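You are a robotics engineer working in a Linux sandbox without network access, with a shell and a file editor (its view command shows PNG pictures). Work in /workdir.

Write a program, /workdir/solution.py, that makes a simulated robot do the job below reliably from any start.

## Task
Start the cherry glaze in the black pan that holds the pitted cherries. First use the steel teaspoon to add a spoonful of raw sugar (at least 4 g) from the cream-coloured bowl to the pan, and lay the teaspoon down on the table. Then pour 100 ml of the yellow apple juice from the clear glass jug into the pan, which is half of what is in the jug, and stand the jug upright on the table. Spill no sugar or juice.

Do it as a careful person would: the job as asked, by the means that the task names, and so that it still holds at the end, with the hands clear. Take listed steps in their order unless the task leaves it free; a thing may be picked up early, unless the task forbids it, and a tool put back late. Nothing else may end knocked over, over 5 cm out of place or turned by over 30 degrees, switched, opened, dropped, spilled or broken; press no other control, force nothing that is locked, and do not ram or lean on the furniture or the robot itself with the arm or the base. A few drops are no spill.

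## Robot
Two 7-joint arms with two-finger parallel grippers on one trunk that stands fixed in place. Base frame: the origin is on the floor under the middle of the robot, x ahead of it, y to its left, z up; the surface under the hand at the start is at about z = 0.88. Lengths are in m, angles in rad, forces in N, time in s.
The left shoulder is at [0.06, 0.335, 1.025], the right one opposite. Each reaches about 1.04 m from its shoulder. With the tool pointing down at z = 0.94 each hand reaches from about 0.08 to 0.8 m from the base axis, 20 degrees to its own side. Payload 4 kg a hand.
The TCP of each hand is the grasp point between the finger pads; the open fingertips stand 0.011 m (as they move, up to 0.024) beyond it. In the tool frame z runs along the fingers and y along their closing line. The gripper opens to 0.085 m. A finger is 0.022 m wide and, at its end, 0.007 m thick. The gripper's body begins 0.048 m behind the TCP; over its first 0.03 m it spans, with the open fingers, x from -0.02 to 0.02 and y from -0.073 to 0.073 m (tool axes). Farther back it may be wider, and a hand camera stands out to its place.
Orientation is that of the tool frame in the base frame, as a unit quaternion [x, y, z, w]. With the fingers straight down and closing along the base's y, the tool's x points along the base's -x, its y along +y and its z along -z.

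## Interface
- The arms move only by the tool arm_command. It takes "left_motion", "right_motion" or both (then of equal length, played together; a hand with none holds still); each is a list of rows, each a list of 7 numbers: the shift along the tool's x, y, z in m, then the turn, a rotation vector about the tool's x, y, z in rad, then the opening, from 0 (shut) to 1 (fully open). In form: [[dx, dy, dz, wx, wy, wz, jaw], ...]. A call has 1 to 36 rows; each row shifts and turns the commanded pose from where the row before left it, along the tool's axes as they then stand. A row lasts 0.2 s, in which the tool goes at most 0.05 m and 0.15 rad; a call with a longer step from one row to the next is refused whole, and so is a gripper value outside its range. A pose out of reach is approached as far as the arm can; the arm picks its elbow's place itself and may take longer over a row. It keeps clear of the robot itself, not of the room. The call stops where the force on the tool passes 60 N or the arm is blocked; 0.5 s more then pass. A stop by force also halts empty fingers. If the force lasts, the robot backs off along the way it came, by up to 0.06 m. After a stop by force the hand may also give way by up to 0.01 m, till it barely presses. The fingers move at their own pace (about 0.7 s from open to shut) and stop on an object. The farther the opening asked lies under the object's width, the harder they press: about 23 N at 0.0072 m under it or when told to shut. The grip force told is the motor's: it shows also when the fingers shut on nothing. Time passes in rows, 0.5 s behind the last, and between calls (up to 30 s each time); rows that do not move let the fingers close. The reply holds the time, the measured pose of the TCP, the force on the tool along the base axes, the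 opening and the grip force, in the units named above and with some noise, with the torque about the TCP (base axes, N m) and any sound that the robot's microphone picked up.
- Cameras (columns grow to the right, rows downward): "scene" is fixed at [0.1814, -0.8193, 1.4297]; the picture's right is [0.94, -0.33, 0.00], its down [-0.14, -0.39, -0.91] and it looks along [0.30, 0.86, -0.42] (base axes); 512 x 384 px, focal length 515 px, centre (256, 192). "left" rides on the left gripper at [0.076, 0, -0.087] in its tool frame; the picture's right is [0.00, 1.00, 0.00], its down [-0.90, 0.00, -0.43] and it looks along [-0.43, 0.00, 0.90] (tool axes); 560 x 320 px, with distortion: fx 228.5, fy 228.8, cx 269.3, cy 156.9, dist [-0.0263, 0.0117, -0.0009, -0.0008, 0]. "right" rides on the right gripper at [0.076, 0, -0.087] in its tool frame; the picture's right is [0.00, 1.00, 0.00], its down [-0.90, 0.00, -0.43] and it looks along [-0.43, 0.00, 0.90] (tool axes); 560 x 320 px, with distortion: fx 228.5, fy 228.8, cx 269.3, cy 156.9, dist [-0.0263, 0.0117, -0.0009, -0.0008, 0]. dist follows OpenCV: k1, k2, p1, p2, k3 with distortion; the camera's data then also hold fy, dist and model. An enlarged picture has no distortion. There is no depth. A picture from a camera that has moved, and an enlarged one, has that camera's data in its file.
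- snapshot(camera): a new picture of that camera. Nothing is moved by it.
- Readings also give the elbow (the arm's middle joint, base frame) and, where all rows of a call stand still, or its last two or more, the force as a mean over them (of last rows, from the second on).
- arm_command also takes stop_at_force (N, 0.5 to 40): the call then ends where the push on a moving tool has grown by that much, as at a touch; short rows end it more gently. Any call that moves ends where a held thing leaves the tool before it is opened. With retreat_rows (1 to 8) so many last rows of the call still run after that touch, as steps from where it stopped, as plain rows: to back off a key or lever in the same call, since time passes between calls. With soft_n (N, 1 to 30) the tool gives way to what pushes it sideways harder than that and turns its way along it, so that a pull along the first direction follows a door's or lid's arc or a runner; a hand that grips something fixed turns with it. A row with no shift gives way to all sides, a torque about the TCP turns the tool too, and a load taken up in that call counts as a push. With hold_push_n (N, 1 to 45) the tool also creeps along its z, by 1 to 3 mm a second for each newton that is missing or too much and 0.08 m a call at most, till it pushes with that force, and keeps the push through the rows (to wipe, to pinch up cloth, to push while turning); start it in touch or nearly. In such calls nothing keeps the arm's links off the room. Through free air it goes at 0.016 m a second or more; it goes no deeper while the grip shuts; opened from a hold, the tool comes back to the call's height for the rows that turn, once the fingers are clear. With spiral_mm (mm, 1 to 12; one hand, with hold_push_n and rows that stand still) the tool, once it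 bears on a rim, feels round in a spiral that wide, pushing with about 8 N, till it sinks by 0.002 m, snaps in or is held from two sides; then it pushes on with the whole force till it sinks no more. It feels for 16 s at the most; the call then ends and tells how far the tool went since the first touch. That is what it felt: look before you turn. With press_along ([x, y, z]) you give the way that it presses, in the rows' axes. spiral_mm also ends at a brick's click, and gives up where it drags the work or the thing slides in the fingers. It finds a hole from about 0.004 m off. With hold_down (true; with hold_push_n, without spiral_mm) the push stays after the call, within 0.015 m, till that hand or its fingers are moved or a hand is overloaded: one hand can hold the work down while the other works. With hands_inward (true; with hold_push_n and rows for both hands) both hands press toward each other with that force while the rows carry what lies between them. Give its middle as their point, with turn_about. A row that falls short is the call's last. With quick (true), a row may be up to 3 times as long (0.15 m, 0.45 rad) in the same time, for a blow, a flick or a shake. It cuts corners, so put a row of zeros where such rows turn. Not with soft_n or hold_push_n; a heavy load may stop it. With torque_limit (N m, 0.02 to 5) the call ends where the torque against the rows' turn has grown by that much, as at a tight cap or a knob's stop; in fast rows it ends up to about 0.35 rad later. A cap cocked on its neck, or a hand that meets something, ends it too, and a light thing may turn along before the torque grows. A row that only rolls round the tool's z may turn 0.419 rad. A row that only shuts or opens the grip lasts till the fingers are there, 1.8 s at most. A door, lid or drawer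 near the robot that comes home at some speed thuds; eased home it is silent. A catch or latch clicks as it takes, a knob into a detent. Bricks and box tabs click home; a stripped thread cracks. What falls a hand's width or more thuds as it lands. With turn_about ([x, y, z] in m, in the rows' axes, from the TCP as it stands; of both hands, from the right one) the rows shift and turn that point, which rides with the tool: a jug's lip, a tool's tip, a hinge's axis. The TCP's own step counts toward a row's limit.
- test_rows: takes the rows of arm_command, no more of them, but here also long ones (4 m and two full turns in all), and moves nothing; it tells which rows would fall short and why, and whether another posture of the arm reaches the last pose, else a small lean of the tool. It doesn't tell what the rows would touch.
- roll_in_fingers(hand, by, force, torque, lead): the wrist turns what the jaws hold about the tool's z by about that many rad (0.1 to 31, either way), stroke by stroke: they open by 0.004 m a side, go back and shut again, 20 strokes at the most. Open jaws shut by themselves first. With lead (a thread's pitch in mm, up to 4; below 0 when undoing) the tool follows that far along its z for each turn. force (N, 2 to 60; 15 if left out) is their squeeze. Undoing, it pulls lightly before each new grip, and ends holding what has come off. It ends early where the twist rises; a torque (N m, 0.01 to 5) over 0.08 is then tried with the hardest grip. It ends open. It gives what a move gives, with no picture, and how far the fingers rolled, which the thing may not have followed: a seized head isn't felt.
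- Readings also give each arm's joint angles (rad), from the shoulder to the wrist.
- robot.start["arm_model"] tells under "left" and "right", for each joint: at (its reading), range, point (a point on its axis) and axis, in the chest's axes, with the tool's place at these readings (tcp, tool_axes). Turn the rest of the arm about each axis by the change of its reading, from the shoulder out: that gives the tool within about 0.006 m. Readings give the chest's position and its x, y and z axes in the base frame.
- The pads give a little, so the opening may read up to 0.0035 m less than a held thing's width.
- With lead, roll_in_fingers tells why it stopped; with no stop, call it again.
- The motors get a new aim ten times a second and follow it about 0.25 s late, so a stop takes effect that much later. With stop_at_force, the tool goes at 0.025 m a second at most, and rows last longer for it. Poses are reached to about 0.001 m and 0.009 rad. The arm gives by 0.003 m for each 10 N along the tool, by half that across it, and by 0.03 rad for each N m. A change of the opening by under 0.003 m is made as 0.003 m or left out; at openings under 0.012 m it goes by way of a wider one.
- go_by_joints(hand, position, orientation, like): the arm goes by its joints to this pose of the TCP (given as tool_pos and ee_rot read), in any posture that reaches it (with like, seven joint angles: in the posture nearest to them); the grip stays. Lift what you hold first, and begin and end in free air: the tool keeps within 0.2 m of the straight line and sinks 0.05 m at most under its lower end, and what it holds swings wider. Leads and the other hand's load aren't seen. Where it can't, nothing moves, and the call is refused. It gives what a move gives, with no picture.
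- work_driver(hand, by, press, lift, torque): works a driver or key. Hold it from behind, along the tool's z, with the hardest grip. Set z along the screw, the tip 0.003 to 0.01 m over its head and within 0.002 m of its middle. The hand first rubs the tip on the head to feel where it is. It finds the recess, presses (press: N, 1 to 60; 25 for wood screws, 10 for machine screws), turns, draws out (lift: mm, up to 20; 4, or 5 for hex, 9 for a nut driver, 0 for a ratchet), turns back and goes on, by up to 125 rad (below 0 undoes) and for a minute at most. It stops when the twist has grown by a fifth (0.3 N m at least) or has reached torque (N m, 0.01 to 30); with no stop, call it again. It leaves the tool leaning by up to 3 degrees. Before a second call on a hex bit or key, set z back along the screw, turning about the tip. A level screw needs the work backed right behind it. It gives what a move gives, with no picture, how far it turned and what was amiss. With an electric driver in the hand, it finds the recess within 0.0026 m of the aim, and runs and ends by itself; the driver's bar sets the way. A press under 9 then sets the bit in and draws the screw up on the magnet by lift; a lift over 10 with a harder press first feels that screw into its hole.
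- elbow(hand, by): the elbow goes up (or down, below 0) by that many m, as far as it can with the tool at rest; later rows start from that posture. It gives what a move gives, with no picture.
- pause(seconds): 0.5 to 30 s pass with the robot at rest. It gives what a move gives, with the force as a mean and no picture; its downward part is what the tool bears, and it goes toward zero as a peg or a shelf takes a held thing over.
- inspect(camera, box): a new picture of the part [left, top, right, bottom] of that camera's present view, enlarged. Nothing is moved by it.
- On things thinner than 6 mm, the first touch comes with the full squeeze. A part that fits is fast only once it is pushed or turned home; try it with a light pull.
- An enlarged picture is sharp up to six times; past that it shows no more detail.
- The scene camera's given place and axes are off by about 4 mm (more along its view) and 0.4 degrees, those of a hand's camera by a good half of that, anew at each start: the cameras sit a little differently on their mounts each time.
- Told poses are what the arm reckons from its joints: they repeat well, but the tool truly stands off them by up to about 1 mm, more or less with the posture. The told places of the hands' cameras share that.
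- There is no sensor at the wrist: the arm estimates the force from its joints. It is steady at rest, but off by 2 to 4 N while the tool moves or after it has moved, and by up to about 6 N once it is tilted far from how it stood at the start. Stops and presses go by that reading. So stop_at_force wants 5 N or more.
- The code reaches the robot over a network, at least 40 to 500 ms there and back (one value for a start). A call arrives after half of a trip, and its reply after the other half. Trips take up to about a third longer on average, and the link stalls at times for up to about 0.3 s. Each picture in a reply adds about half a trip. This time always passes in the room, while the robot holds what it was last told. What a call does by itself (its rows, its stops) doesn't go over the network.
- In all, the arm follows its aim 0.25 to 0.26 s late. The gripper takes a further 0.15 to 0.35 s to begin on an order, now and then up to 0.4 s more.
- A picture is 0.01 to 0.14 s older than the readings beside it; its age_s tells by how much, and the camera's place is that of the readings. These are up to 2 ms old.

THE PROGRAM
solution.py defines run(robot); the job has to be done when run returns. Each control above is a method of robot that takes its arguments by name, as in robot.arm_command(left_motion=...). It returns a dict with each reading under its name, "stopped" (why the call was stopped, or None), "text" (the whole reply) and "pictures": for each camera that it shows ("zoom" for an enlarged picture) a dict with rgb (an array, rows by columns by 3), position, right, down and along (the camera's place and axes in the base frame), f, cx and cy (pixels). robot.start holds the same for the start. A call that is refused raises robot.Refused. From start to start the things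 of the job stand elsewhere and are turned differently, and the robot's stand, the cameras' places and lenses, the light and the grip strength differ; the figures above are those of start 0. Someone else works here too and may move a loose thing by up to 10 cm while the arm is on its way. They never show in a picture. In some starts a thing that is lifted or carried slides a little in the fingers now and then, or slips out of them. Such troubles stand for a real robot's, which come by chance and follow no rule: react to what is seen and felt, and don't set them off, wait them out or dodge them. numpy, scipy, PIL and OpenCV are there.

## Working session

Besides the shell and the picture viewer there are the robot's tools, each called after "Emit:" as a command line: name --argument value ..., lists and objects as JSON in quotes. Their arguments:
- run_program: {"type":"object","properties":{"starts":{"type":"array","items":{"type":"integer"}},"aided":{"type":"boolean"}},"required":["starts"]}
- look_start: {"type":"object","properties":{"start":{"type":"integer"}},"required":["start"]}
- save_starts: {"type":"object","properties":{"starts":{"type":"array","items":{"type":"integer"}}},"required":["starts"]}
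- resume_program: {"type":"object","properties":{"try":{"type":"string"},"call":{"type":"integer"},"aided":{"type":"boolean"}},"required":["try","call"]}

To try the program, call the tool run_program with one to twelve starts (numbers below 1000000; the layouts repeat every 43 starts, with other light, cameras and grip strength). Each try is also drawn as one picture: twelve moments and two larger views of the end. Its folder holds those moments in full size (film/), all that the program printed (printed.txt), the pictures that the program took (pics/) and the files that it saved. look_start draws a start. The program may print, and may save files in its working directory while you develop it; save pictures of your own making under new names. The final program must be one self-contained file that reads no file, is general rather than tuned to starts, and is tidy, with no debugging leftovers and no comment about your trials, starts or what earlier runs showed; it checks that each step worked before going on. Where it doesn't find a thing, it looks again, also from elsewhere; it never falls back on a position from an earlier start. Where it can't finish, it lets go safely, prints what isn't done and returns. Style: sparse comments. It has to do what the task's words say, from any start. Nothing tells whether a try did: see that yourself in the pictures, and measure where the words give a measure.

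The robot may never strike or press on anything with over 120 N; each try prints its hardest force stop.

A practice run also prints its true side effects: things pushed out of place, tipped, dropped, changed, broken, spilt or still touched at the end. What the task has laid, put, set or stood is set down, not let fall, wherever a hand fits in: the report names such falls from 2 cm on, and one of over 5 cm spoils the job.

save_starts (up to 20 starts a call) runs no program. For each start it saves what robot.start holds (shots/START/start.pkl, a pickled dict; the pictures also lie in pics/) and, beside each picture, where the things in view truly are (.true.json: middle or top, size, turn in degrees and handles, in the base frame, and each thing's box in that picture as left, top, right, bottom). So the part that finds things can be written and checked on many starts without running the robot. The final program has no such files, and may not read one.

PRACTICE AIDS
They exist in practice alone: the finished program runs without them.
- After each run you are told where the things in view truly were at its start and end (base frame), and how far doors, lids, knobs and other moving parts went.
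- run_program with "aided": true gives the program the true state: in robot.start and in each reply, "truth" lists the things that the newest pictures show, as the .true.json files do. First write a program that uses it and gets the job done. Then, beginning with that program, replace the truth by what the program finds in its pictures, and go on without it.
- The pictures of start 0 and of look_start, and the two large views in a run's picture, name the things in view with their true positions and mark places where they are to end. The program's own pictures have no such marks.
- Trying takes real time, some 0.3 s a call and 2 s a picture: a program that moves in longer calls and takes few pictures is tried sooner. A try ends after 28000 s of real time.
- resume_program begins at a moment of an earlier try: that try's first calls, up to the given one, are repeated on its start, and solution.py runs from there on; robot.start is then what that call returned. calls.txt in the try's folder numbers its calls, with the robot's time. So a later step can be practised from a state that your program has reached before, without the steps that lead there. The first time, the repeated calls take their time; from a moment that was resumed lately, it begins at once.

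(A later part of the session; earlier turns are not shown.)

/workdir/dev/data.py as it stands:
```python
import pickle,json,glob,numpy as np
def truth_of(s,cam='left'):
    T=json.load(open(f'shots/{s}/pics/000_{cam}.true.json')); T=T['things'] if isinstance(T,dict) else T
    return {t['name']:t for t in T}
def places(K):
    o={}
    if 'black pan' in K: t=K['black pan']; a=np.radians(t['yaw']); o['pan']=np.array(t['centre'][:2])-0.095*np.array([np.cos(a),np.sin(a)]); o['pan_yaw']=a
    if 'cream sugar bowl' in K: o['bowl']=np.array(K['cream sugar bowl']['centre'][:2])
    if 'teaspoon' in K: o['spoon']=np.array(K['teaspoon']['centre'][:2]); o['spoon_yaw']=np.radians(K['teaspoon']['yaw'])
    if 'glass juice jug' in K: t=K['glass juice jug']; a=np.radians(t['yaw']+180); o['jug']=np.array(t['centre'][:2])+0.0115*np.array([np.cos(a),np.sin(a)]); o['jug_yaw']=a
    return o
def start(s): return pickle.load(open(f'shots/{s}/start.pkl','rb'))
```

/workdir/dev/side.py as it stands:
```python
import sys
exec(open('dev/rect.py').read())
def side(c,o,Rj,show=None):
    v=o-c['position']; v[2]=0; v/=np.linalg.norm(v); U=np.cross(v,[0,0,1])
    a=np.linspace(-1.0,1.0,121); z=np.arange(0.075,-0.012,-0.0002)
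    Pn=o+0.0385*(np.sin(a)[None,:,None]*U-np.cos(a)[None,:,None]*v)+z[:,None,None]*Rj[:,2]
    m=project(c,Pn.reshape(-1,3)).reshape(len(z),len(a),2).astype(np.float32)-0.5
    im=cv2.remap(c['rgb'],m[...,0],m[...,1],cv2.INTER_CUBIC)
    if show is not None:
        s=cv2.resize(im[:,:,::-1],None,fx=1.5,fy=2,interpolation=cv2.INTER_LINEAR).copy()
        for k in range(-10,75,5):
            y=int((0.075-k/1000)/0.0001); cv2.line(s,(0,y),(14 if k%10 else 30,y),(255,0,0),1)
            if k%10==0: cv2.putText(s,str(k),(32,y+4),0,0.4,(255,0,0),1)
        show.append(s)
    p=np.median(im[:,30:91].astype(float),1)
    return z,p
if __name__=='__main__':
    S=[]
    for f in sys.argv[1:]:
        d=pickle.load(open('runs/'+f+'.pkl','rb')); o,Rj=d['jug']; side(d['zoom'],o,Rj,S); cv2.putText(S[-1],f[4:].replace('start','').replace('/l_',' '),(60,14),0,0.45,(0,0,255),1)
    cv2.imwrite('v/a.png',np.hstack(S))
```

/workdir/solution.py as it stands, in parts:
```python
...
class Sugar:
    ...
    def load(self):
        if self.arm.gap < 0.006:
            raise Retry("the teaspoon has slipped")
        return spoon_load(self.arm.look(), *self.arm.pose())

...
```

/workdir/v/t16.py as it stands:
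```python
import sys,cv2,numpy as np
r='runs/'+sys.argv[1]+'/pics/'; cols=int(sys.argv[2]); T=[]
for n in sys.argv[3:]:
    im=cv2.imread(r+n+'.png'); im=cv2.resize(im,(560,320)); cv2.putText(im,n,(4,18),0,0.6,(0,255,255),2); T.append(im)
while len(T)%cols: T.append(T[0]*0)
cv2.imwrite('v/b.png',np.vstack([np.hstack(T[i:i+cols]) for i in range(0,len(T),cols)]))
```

View /workdir/v/b.png

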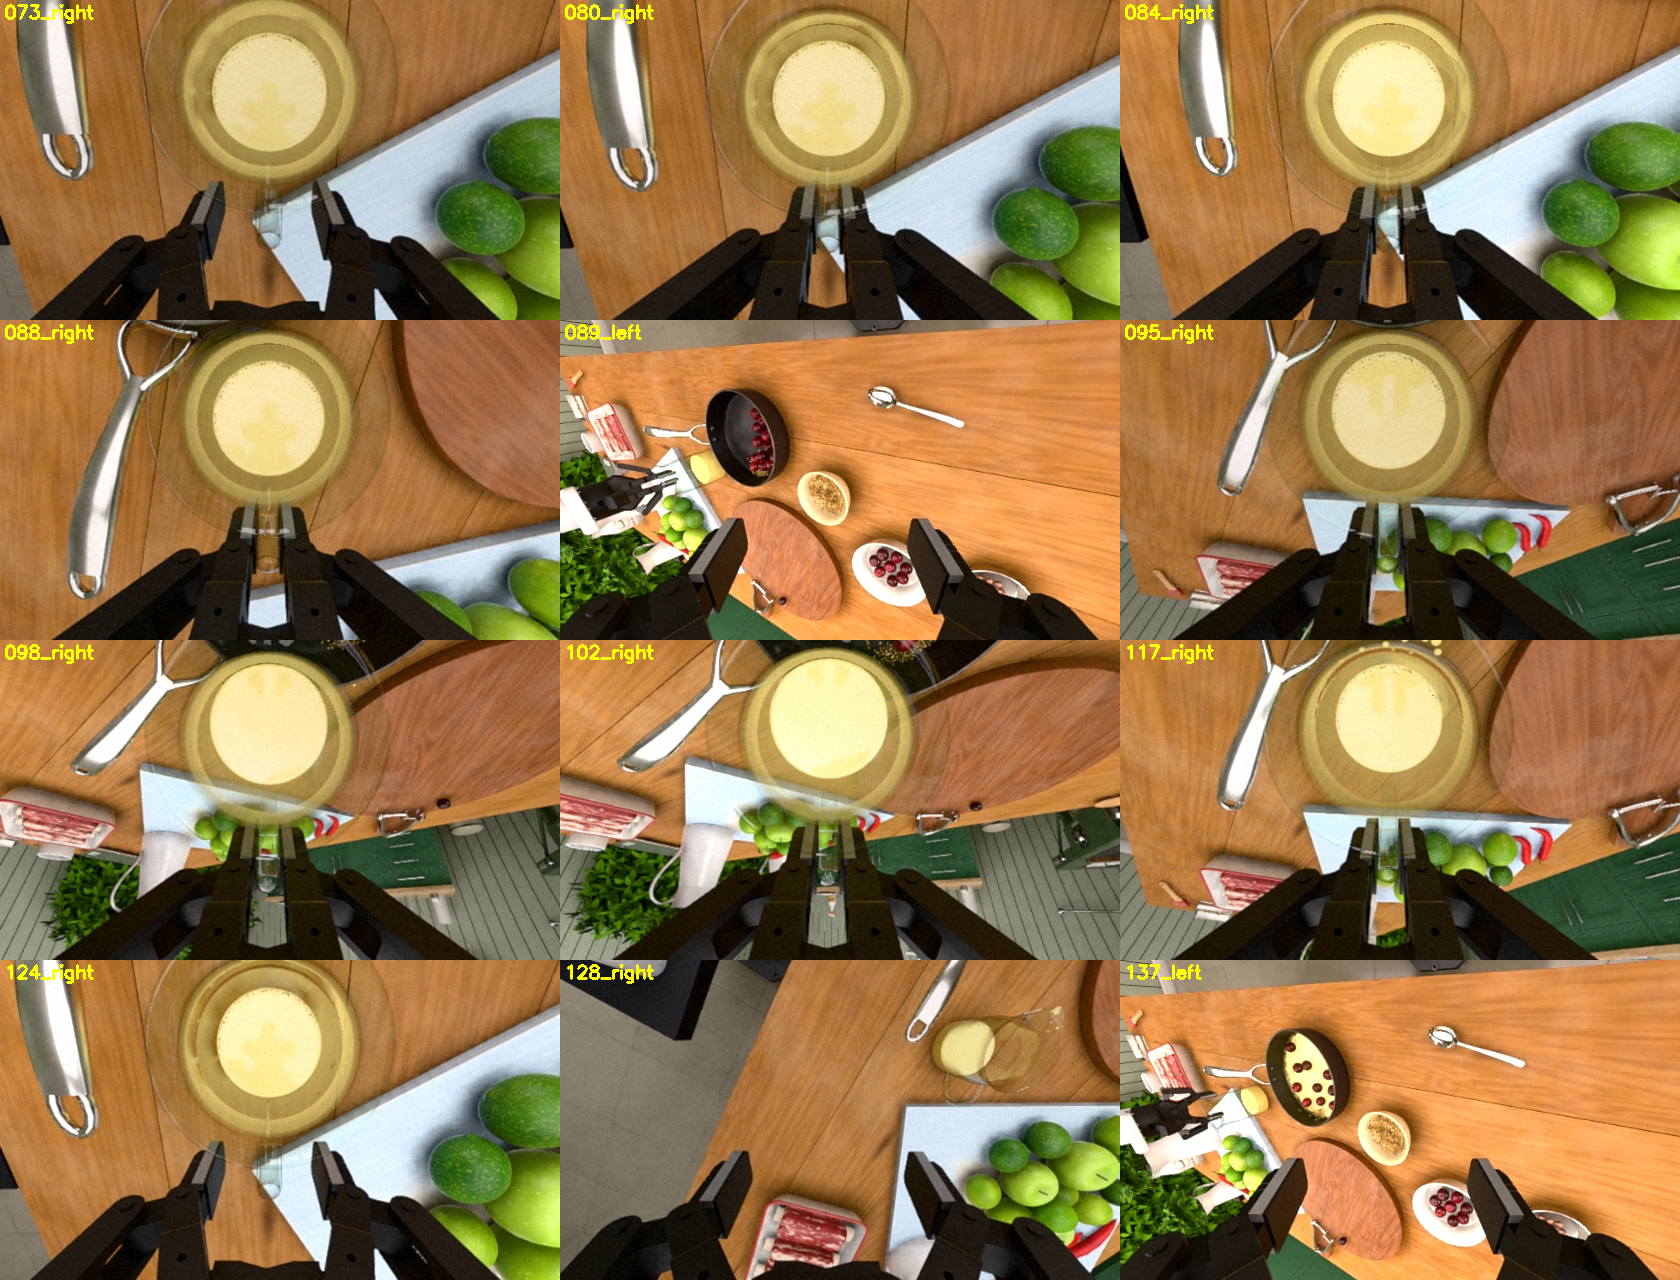

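```bash
cd /workdir && python3 v/t16.py 034_start119 3 141_right 145_right 147_right 165_right 168_right 171_right 172_left 177_right 180_right 183_right 196_right 202_right 206_right 214_right 215_left && cp v/b.png v/c.png && python3 v/t16.py 034_start119 3 219_right 224_right 227_right 233_right 237_right 240_right 252_right 258_right 262_right 268_right 269_left 274_right 277_right 279_right 283_right
```

```text
(no output)
```

View /workdir/v/c.png

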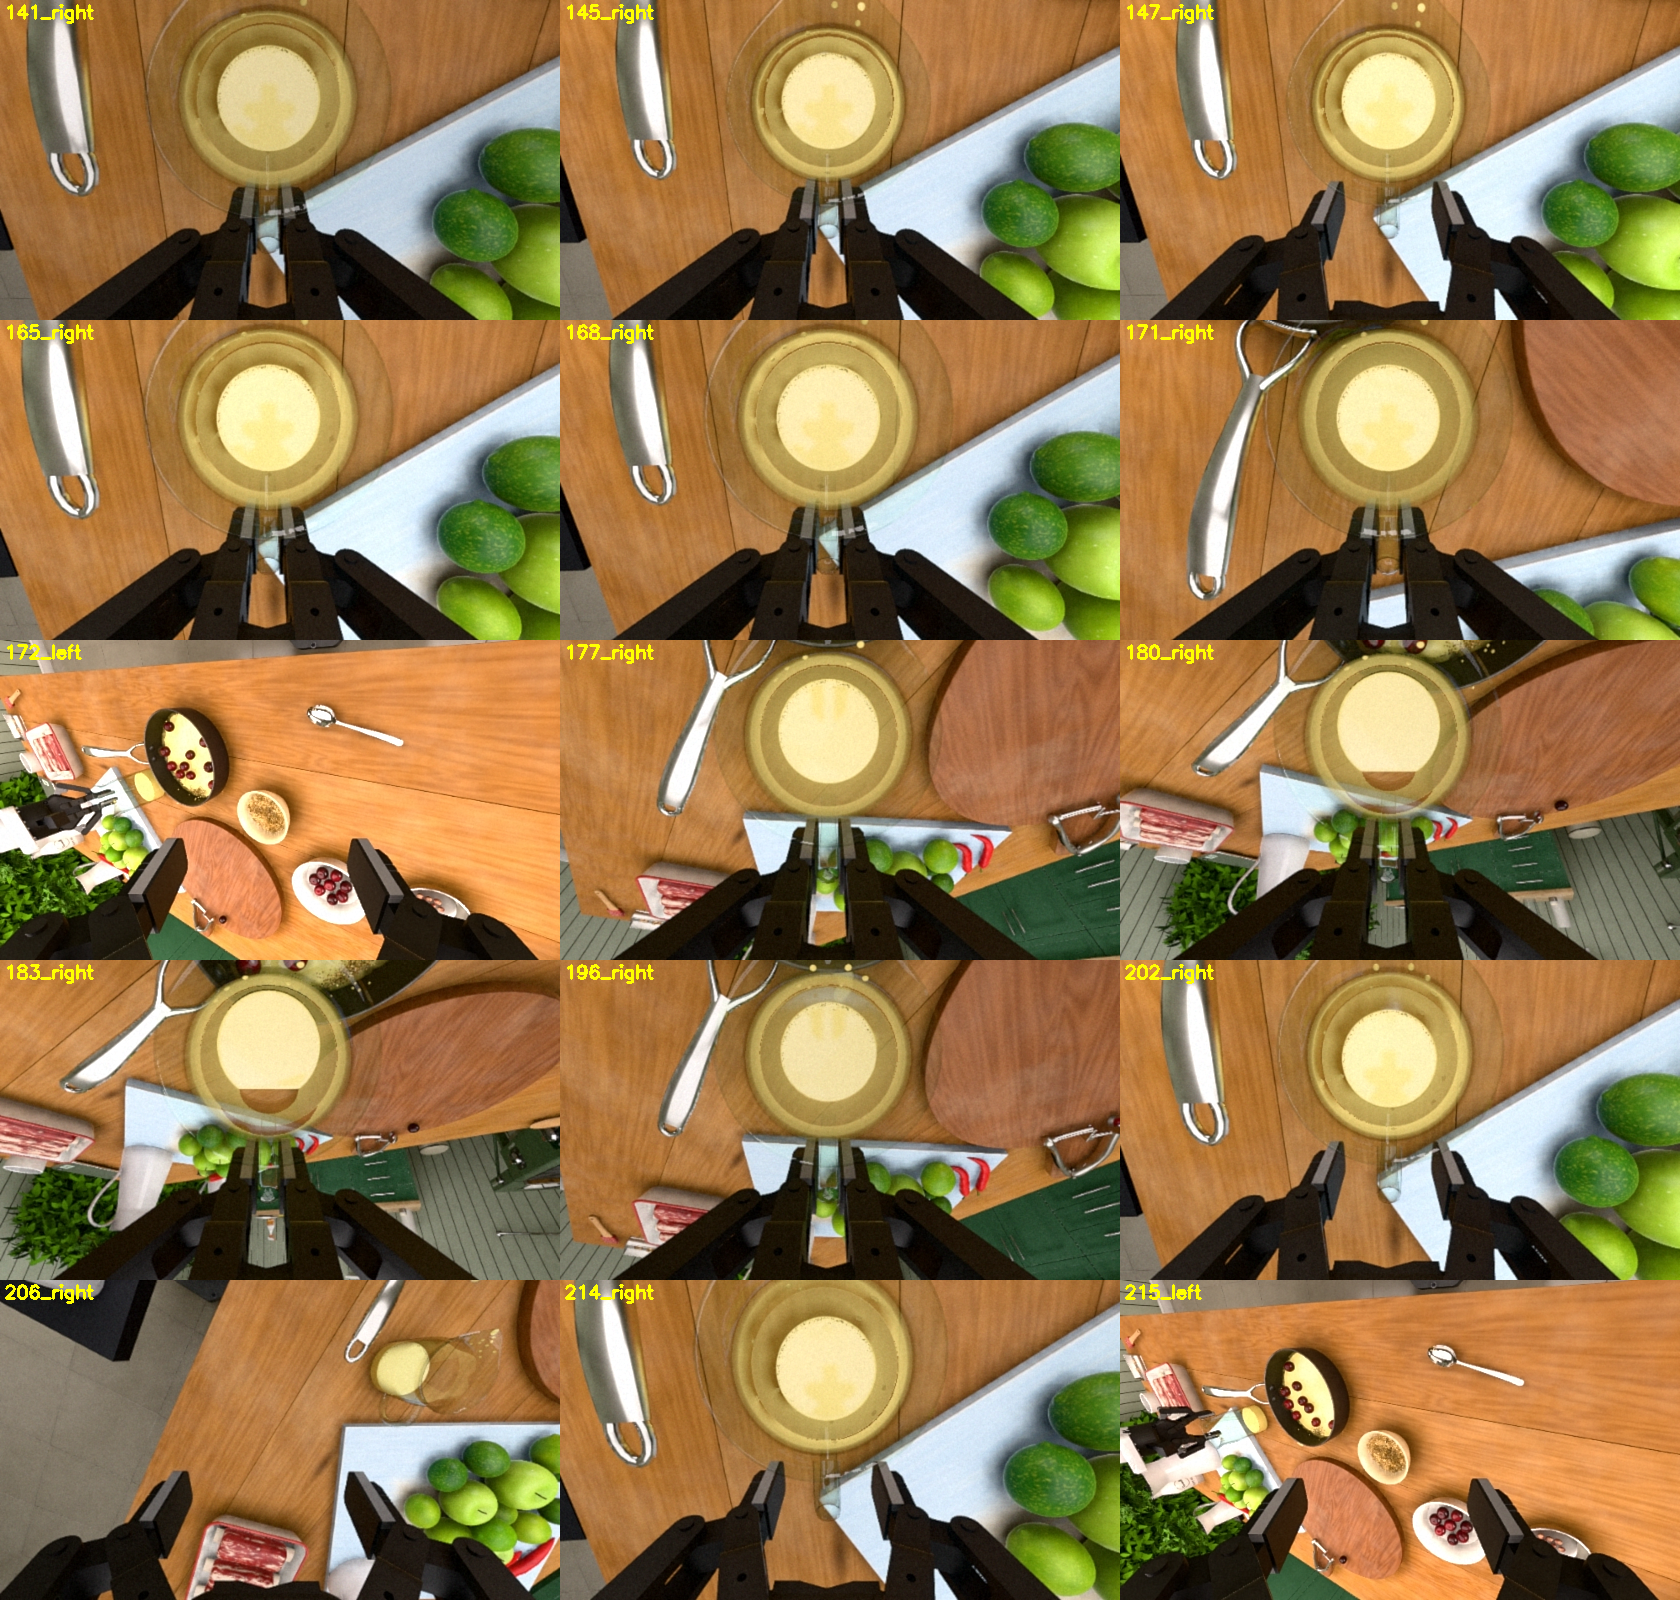

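View /workdir/v/b.png

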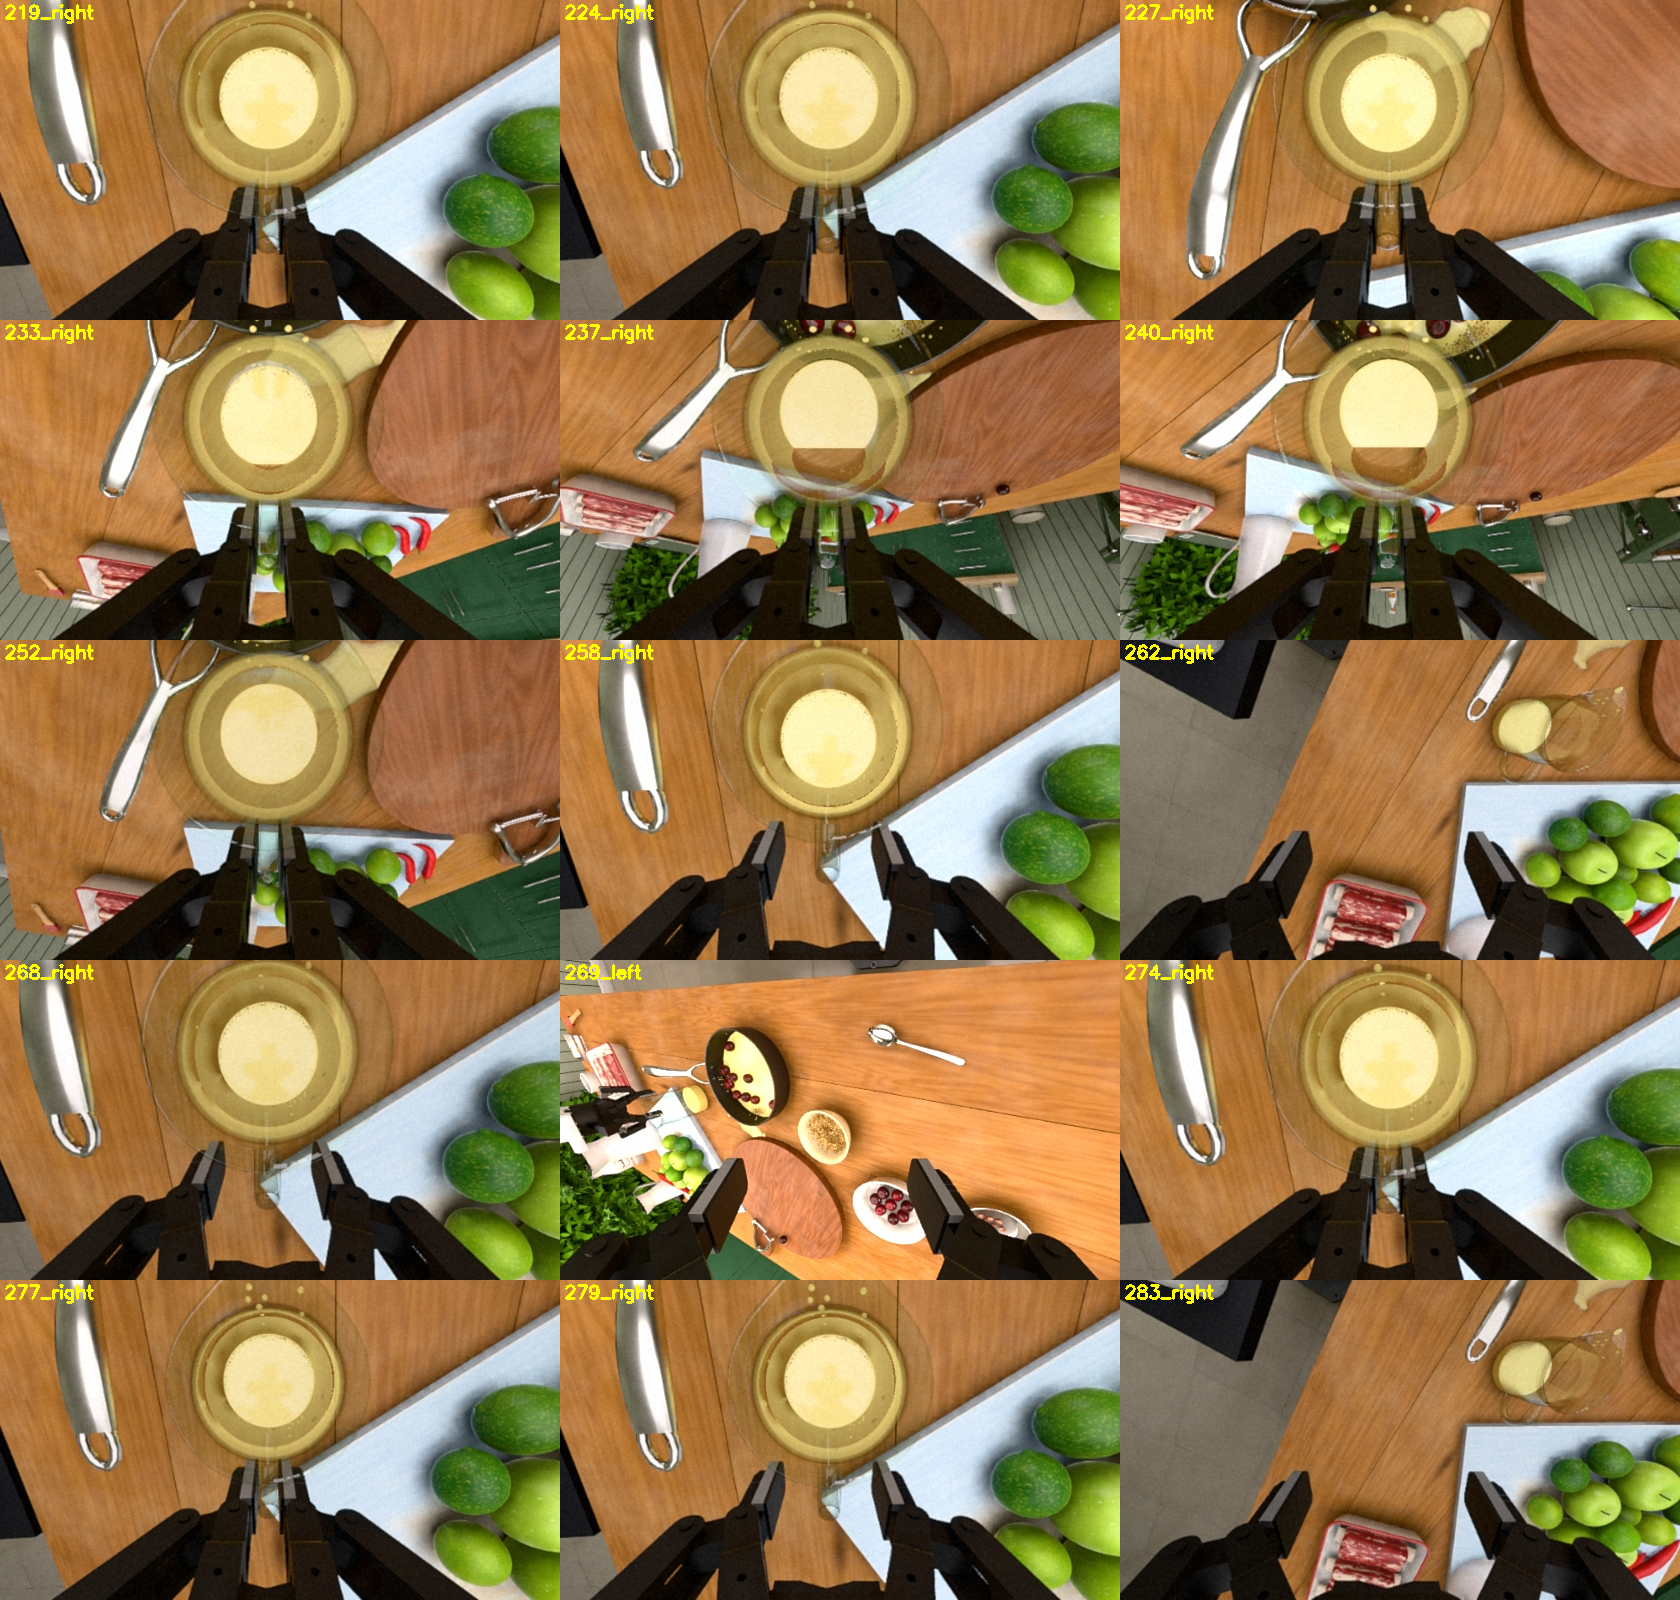

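```bash
cd /workdir && python3 v/t15.py $(for i in $(seq 116 127); do echo 034_start$i; done); cat dev/w_dev.py; cat v/t14.py; cat dev/tp.py
```

```text
034_start116 pours at ['133.0', '202.1'] levels [52.3, 52.0, 34.2, 34.4, 27.3]
034_start117 pours at ['181.1'] levels [43.9, 43.4, 18.8]
034_start118 pours at ['126.9'] levels [50.6, 51.0, 25.9]
034_start119 pours at ['131.6', '222.8', '304.1', '434.4'] levels [44.4, 44.6, 29.1, 28.7, 28.8, 29.9, 43.2, 21.6, 21.9, 22.2, 21.9, 21.7, 22.2, 21.9, 21.4, 19.8, 19.9, 14.0]
034_start120 pours at ['132.1'] levels [48.6, 49.4, 22.9]
034_start121 pours at ['158.4'] levels [51.8, 51.6]
034_start122 pours at ['144.0'] levels [50.4, 50.2, 25.0]
034_start123 pours at ['133.3'] levels [53.1, 52.8, 26.7]
034_start124 pours at ['143.2', '213.5'] levels [52.2, 52.6, 30.7, 31.0, 46.3, 28.1]
034_start125 pours at ['124.1'] levels [47.6, 47.8, 22.7]
034_start126 pours at ['121.3'] levels [53.8, 52.7, 27.2]
034_start127 pours at ['287.4'] levels [50.3, 50.6, 50.3, 50.4, 24.4]


# ================================================================ DEV ONLY
import pickle as _pk
DBG = []
_S = dict(t=0.0, known={}, n=0, last={})
np.set_printoptions(precision=1, suppress=True, linewidth=200)
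def _say(*a): print('%6.1f' % _S['t'], *a, file=open('log.txt', 'a'))
class _Proxy:
    def __init__(s, r): s._r = r; s.start = r.start; s.Refused = r.Refused; s._note(r.start)
    def _note(s, rep):
        for t in rep.get('truth') or []: _S['known'][t['name']] = t
        if rep.get('truth'): _S['truth'] = rep['truth']
        if 'time_s' in rep: _S['t'] = rep['time_s']
        if 'left_tool_pos' in rep: _S['last'] = {k: v for k, v in rep.items() if k.startswith(('left', 'right', 'time'))}
    def __getattr__(s, name):
        f = getattr(s._r, name)
        def g(**kw):
            rep = f(**kw); s._note(rep)
            if rep.get('stopped'): _say('stop', rep['stopped'][:90])
            if 'reach' in rep.get('text', ''): _say('REACH', [l[:110] for l in rep['text'].splitlines() if 'reach' in l])
            if 'heard' in rep.get('text', '') or 'sound' in rep.get('text', ''): _say('SOUND', [l[:110] for l in rep['text'].splitlines() if 'heard' in l or 'sound' in l])
            if name in ('snapshot', 'inspect'):
                _S['n'] += 1; c = list(rep['pictures'].values())[0]
                _pk.dump(dict(cam=c, known=dict(_S['known']), truth=rep.get('truth'), state=_S['last'], poses={k: a.pose() for k, a in _S.get('arms', {}).items()}), open('%s_%03d.pkl' % (kw['camera'][0], _S['n']), 'wb'))
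            return rep
        return g
def _places():
    K = _S['known']; o = {}
    if 'black pan' in K: t = K['black pan']; a = rad(t['yaw']); o['pan'] = on_table(np.array(t['centre']) - 0.095 * heading(a))
    if 'cream sugar bowl' in K: o['bowl'] = on_table(K['cream sugar bowl']['centre'])
    if 'teaspoon' in K: o['spoon'] = on_table(K['teaspoon']['centre'])
    if 'glass juice jug' in K: t = K['glass juice jug']; o['jug'] = on_table(np.array(t['centre']) - 0.0115 * heading(rad(t['yaw'])))
    return o
def _wrap(name, show):
    f = globals()[name]
    def g(*a, **k):
        DBG.clear(); r = f(*a, **k)
        try: _say('#%03d' % _S['n'], name, None if r is None else show(r, *a), DBG[-1:])
        except Exception as e: _say('#%03d' % _S['n'], name, r, repr(e))
        return r
    globals()[name] = g
def _err(p, key): return (p - _places()[key])[:2] * 1000 if key in _places() else p[:2] * 1000
def _T(n): return _S['known'].get(n)
def _spoon_true(o, R):
    s = _T('teaspoon')
    return 'true', R.T @ (np.array(s['centre']) - o - R @ [0, 0, 0.007]) * 1000, s['tilt'] if s else None
def _jug_true(o, R):
    j = _T('glass juice jug')
    return ('true', R.T @ (np.array(j['centre']) - o - R @ JUG_MIDDLE) * 1000, round(j['tilt'] - np.degrees(np.arccos(min(1, R[2, 2]))), 1)) if j else ()
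_wrap('find_pan', lambda r, *a: _err(r, 'pan'))
_wrap('find_bowl', lambda r, *a: _err(r, 'bowl'))
_wrap('find_juice', lambda r, *a: _err(r, 'jug'))
_wrap('find_spoon', lambda r, *a: (_err(r[0], 'spoon'), round(float(np.degrees(wrap(r[1] - (rad(_T('teaspoon')['yaw']) if _T('teaspoon') else 0)))), 1), _T('teaspoon') and _T('teaspoon')['tilt'], r[0][:2] * 100))
_wrap('find_clear_spot', lambda r, v, s, y: (r[:2] * 100, (r - s)[:2] * 100))
_wrap('find_pan_handle', lambda r, *a: round(float(np.degrees(r))))
_wrap('find_jug_handle', lambda r, *a: (round(float(np.degrees(r))), _T('glass juice jug') and _T('glass juice jug')['yaw'] + 180))
_wrap('juice_level', lambda r, *a: (_err(r[0], 'jug'), round(r[1] * 1000, 1)))
_wrap('spoon_in_hand', lambda r, v, o, R: (R.T @ r[0] * 1000, np.degrees(r[1]), _T('teaspoon') and _spoon_true(o, R)))
_wrap('spoon_load', lambda r, v, o, R: (round(float(r), 2), _T('teaspoon') and _spoon_true(o, R)))
_wrap('jug_in_hand', lambda r, v, o, R, *a: (round(float(np.degrees(np.arccos(min(1, R[2, 2]))))), R.T @ (r[0] - o + (r[1] - R) @ JUG_MIDDLE) * 1000, round(float(np.degrees(Rotation.from_matrix(R.T @ r[1]).as_rotvec()[1])), 1), _jug_true(*_S['arms']['right'].pose())))
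_wrap('camera_offset', lambda r, v, p, R, g: round(float(r @ R[:, 1] * 1000), 1))
_unw = Arm.unwind
def _u(s):
    j = s.joints; _unw(s)
    if j is not s.joints: _say('unwind', np.array(j), np.array(s.joints))
Arm.unwind = _u
_init = Arm.__init__
def _i(s, robot, side, *a): _init(s, robot, side, *a); _S.setdefault('arms', {})[side] = s
Arm.__init__ = _i
_grip = Arm.grip
def _g(s, jaw): _grip(s, jaw); _say('grip', s.side, jaw, s.gap, 'z %.1f' % ((s.pose()[0][2] - TABLE) * 1000))
Arm.grip = _g
_att = attempt
def attempt(robot, action):
    _say('--', action.__qualname__); r = _att(robot, action)
    if not r: _say('-- FAILED')
    return r
_pr = Juice.pour
def _p(s, t): _say('pour from', round(s.ml)); _pr(s, t); _say('poured')
Juice.pour = _p
if DRY:
    def _pour(s, tilted): s.pours += 1
    Juice.pour = _pour
    _gauge = Juice.gauge
    def _ga(s, foot): r = _gauge(s, foot); s.done = s.pours >= DRY; return r
    Juice.gauge = _ga
if SKIP == 'sugar':
    def _w(s): s.done = True
    Sugar.work = _w; Sugar.put_down = lambda s: None
if SKIP == 'juice':
    def _w(s): s.done = True
    Juice.work = _w; Juice.put_down = lambda s: None
_run = run
def run(robot):
    P = _Proxy(robot)
    def side(tag):
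        P.snapshot(camera='scene')
        if 'jug' not in _places() or DRY: return
        if not 0 < View(robot.start['pictures']['scene'], [0, 0, 0]).project(_places()['jug'] + 0.04 * UP)[0] < 520: return
        v = View(robot.start['pictures']['scene'], [0, 0, 0]); u = v.project(_places()['jug'] + 0.04 * UP)
        c = P.inspect(camera='scene', box=[int(max(u[0] - 48, 0)), int(max(u[1] - 40, 0)), int(min(u[0] + 48, 512)), int(min(u[1] + 40, 384))])['pictures']['zoom']
        _pk.dump(dict(zoom=c, jug=(_places()['jug'], np.eye(3))), open('side_%s.pkl' % tag, 'wb'))
    if not DRY: side('a')
    _run(P); _say('end'); print('t', _S['t'])
    if not DRY: side('b')
import sys,glob,re,os
exec(open('dev/side.py').read().split("if __name__")[0])
def depth(f):
    d=pickle.load(open(f,'rb')); o,Rj=d['jug']; z,p=side(d['zoom'],o,Rj); g=np.log(p[:,1]+4); dg=np.convolve(g,[1,1,1,0,-1,-1,-1],'same'); dg[:4]=dg[-4:]=0
    ok=p.sum(1)>10; ok=np.convolve(ok,np.ones(15),'same')>14.5
    lo=np.where((z<0.02)&ok,-dg,0); i=lo.argmax()
    hi=np.where((z>z[i]+0.014)&(z<z[i]+(0.05 if f.endswith('a.pkl') else 0.03))&ok,-dg,0); j=hi.argmax()
    return (z[j]-z[i])*1000 if lo[i]>0.3 else np.nan
for r in sys.argv[1:]:
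    r='runs/'+r; log=open(r+'/log.txt').read()
    a,b=(depth(r+'/side_%s.pkl'%t) if os.path.exists(r+'/side_%s.pkl'%t) else np.nan for t in 'ab')
    pr=re.findall(r'with (\d+) ml',open(r+'/printed.txt').read())
    fs=sorted(glob.glob(r+'/r_*.pkl')); st=pickle.load(open(fs[-2],'rb'))['state']
    L=[re.sub(r'array|np.float64|[(),\[\]]','',l) for l in log.splitlines()]
    k=[i for i,l in enumerate(L) if 'pour from' in l][-1]
    f=lambda l:' '.join(l.split()[3:])[:52]
    print(r[5:],'%.1f %.1f true %.0f'%(a,b,(43.6-b)/43.6*200),'gauge',pr,'F %.1f'%st['right_gripper_force'],'dt %.1f'%(float(L[k+1].split()[0])-float(L[k].split()[0])),'|',f(L[k-1]),'|',f(L[k+3]))
import glob,time,sys,os
exec(open('dev/data.py').read()); DBG=[]
for f in sorted(glob.glob('dev/p[0-2]_*.py')): exec(open(f).read())
np.set_printoptions(precision=1,suppress=True,linewidth=170)
def hand_of(st,h): return np.array(st[h+'_tool_pos']),Rotation.from_quat(st[h+'_ee_rot']).as_matrix(),st[h+'_opening']
_w={}
def load(f,key='cam'):
    d=pickle.load(open(f,'rb')); h='left' if os.path.basename(f)[0]=='l' else 'right'
    s=int(f.split('_start')[1].split('/')[0])
    if (s,h) not in _w: _w[s,h]=wood_colour(start(s)['pictures'][h]['rgb'])
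    return d,View(d[key],_w[s,h],hand_of(d['state'],h))
def sview(s,h):
    S=start(s); c=S['pictures'][h]
    return View(c,wood_colour(c['rgb']),None if h=='scene' else hand_of(S,h))
def tr(s):
    K={}
    for c in ('scene','left','right'): K.update(truth_of(s,c))
    return places(K)
def rep(name,items,fn,key,yaw=False):
    E=[];bad=[];Q=[];t0=time.process_time()
    for tag,v,T,near in items:
        DBG.clear(); r=fn(v,near); q=DBG[-1] if DBG else (0,0)
        if r is None: bad.append((tag,'none',q)); continue
        p=r[0] if yaw else r; e=list((p[:2]-T[key])*1000)+([np.degrees(wrap(r[1]-T[key+'_yaw']))] if yaw else [])
        if np.abs(e).max()>20: bad.append((tag,np.round(e).tolist(),q))
        else: E.append(e); Q.append(q)
    E=np.array(E); Q=np.array(Q)
    print(name,'n',len(E),*(('mean',E.mean(0),'sd',E.std(0),'max',np.abs(E).max(0),'qmin',Q.min(0).tolist(),'qmed',np.median(Q,0).round(2).tolist()) if len(E) else ()),'t %.2f'%((time.process_time()-t0)/max(1,len(E)+len(bad))),'BAD',len(bad),bad[:6])
def runs(pat,key=None,k='cam'):
    for f in sorted(glob.glob('runs/'+pat+'.pkl')):
        d,v=load(f,k); T=places(d['known']); yield f[5:-4].replace('start',''),v,T,(None if key is None else T[key]+[0.04,-0.03])
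def shots(h,n=60):
    for s in range(n): yield s,sview(s,h),tr(s),None
```

View /workdir/v/a.png

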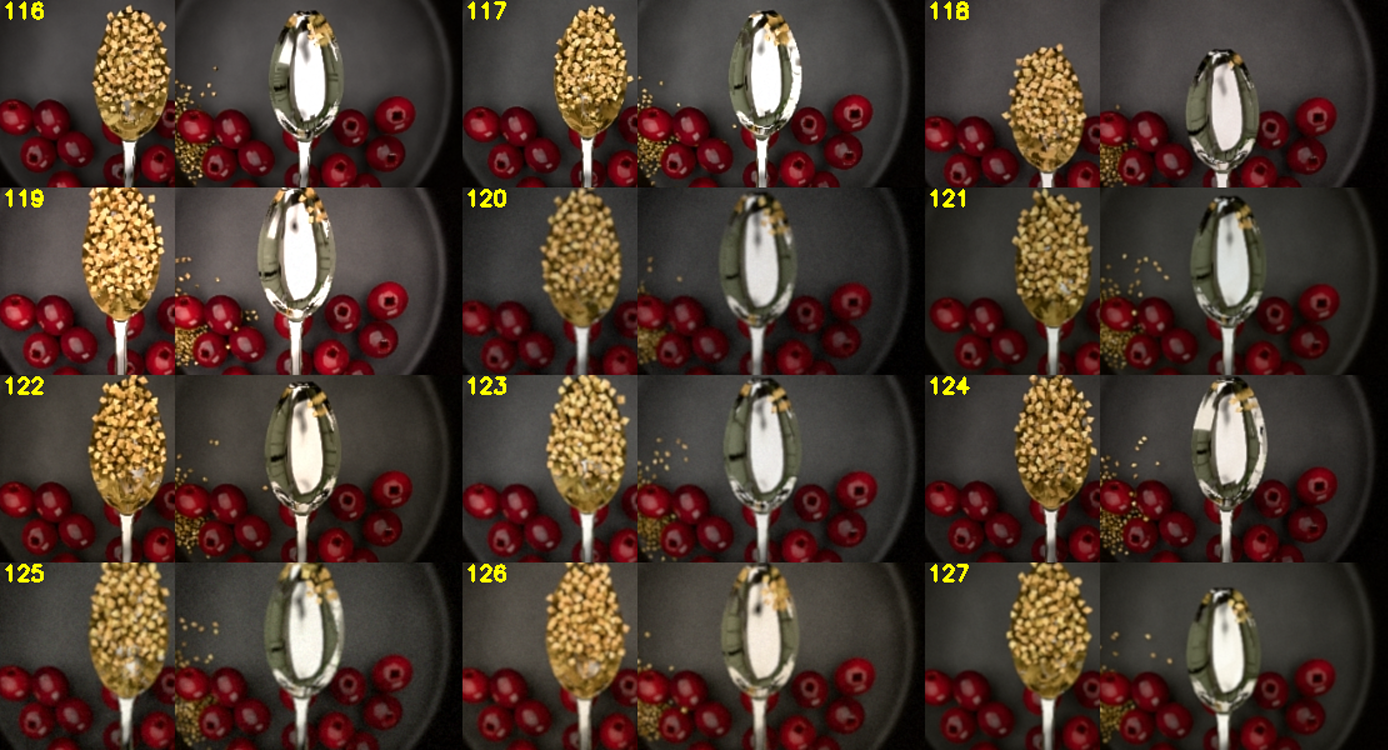

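```bash
cd /workdir && cmp solution.py dev/final_v1.py && echo same; ls runs | sed 's/_start.*//' | uniq -c | tr '\n' ' '; cat > v/t17.py <<'E'
import glob,json,numpy as np,collections
C=collections.defaultdict(list)
for f in sorted(glob.glob('runs/*/pics/*_right.json')):
    if 'true' in f: continue
    c=json.load(open(f)); a=np.array(c['along']); t=np.degrees(np.arccos(-a[2]))
    if t>68: C[f.split('/')[1]].append((f.split('/')[-1][:3],round(t)))
for k,v in C.items(): print(k,v[:14])
E
python3 v/t17.py; cat dev/p2_jug.py | grep -n DBG; cat dev/p0_head.py | grep -n DBG; cat dev/side.py; cat dev/sub.py
```

```text
same
      1 004       4 005       1 006       1 007       1 008       1 009      12 010       1 011       1 012       2 013       1 014       1 015       1 016       1 017       1 018       1 019      12 020      12 021      12 022       8 023       1 024       1 025      12 026       4 027       4 028       6 029       1 030       1 031      12 032      12 033      12 034 004_start2 [('024', 71)]
012_start1 [('059', 70), ('065', 72), ('070', 72)]
013_start7 [('097', 77), ('122', 80)]
021_start0 [('100', 75), ('105', 78), ('108', 78)]
021_start11 [('094', 74), ('099', 78), ('103', 78)]
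021_start12 [('098', 74), ('103', 78), ('107', 78)]
021_start13 [('097', 74), ('102', 78), ('106', 78)]
021_start19 [('099', 75), ('105', 78), ('108', 78)]
021_start22 [('101', 75), ('106', 78), ('110', 78)]
021_start24 [('094', 74), ('099', 78), ('103', 78)]
021_start27 [('106', 75), ('111', 78), ('115', 78)]
021_start28 [('100', 75), ('106', 78), ('109', 78)]
021_start3 [('101', 75), ('106', 78), ('110', 78)]
021_start36 [('098', 75), ('103', 78), ('107', 78)]
021_start41 [('105', 75), ('110', 78), ('114', 78)]
023_start22 [('022', 77), ('025', 77), ('069', 76), ('072', 77)]
023_start27 [('022', 70), ('025', 71), ('053', 70), ('056', 71), ('084', 71), ('087', 71)]
023_start28 [('023', 77), ('026', 77), ('055', 77), ('058', 76), ('087', 76), ('090', 77)]
023_start36 [('022', 71), ('025', 71)]
023_start41 [('022', 76), ('025', 77), ('053', 77), ('056', 77), ('084', 76), ('087', 76)]
023_start5 [('022', 71), ('025', 70), ('053', 71), ('056', 70), ('084', 70), ('087', 70)]
023_start9 [('024', 76), ('027', 76), ('057', 77), ('060', 76), ('089', 76), ('092', 77)]
025_start0 [('084', 74)]
026_start13 [('102', 73), ('151', 74)]
026_start19 [('091', 74), ('141', 74)]
026_start22 [('094', 73), ('172', 74)]
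026_start23 [('104', 73), ('154', 74)]
026_start27 [('119', 73), ('166', 73)]
026_start28 [('094', 76), ('144', 74)]
026_start35 [('094', 73), ('143', 73)]
026_start36 [('106', 73), ('156', 74)]
026_start9 [('117', 74), ('164', 73)]
18:    DBG.append((round(float(score.max()), 2), round(float(rival), 2)))
73:    DBG.append((round(float(share), 2), round(1000 * q[4], 1)))
import sys
exec(open('dev/rect.py').read())
def side(c,o,Rj,show=None):
    v=o-c['position']; v[2]=0; v/=np.linalg.norm(v); U=np.cross(v,[0,0,1])
    a=np.linspace(-1.0,1.0,121); z=np.arange(0.075,-0.012,-0.0002)
    Pn=o+0.0385*(np.sin(a)[None,:,None]*U-np.cos(a)[None,:,None]*v)+z[:,None,None]*Rj[:,2]
    m=project(c,Pn.reshape(-1,3)).reshape(len(z),len(a),2).astype(np.float32)-0.5
    im=cv2.remap(c['rgb'],m[...,0],m[...,1],cv2.INTER_CUBIC)
    if show is not None:
        s=cv2.resize(im[:,:,::-1],None,fx=1.5,fy=2,interpolation=cv2.INTER_LINEAR).copy()
        for k in range(-10,75,5):
            y=int((0.075-k/1000)/0.0001); cv2.line(s,(0,y),(14 if k%10 else 30,y),(255,0,0),1)
            if k%10==0: cv2.putText(s,str(k),(32,y+4),0,0.4,(255,0,0),1)
        show.append(s)
    p=np.median(im[:,30:91].astype(float),1)
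    return z,p
if __name__=='__main__':
    S=[]
    for f in sys.argv[1:]:
        d=pickle.load(open('runs/'+f+'.pkl','rb')); o,Rj=d['jug']; side(d['zoom'],o,Rj,S); cv2.putText(S[-1],f[4:].replace('start','').replace('/l_',' '),(60,14),0,0.45,(0,0,255),1)
    cv2.imwrite('v/a.png',np.hstack(S))
def sub(f,a,b):
    s=open('dev/'+f+'.py').read(); assert s.count(a)==1,(f,a,s.count(a)); open('dev/'+f+'.py','w').write(s.replace(a,b))
```

```bash
cd /workdir && cat > v/t18.py <<'E'
import sys,cv2,numpy as np
T=[]
for n in ['021_start0/pics/100','021_start0/pics/105','021_start0/pics/108','021_start11/pics/103','021_start22/pics/110','021_start28/pics/109','025_start0/pics/084','026_start13/pics/102','013_start7/pics/122']:
    im=cv2.imread('runs/'+n+'_right.png'); cv2.putText(im,n,(4,18),0,0.6,(0,255,255),2); T.append(im)
cv2.imwrite('v/b.png',np.vstack([np.hstack(T[i:i+3]) for i in range(0,len(T),3)]))
E
python3 v/t18.py; ls runs/021_start0 | tr '\n' ' '; grep -n "pour\|tilt" runs/021_start0/solution.py | head -50
```

```text
calls.txt film film.png l_back.pkl l_bowl_hi.pkl l_bowl_lo.pkl l_bowl_mid.pkl l_dump.pkl l_empty.pkl l_end.pkl l_full.pkl l_held.pkl l_laid.pkl l_lev0.pkl l_lev1.pkl l_p74.pkl l_pan.pkl l_pan1.pkl l_pour.pkl l_spoon_hi0.pkl l_spoon_lo0.pkl l_survey.pkl l_t40.pkl l_watch.pkl log.txt pics printed.txt r_end.pkl r_gripped.pkl r_jug_hi0.pkl r_jug_lo0.pkl r_lev0.pkl r_lev1.pkl r_p74.pkl r_p78.pkl r_park.pkl r_pour.pkl r_survey.pkl r_t40.pkl r_t62.pkl solution.py 114:        (print if np.abs(o).max()>3 else say)(n,'t',b.last['time_s'],'seen' if 'teaspoon' in d['seen'] else 'UNSEEN','spoon off',o,'tilt',s['tilt'],round(np.degrees(np.arccos(min(1,e[2,2])))),'open',b.last['left_opening'])
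169:        (print if np.abs(e).max()>3.5 else say)(n,'t',b.last['time_s'],'jug off',e,'tilt',j['tilt'],round(np.degrees(np.arccos(min(1,Rj[2,2]))),1),'yaw',j['yaw'],b.last['right_opening'])
191:        short(b.rows(h,[at(1,last,0.083)],turn=rate)); obs('p78',False); wait(2); obs('pour',False); look('l_pour','left',P+[0,0,0.06],0.14)
```

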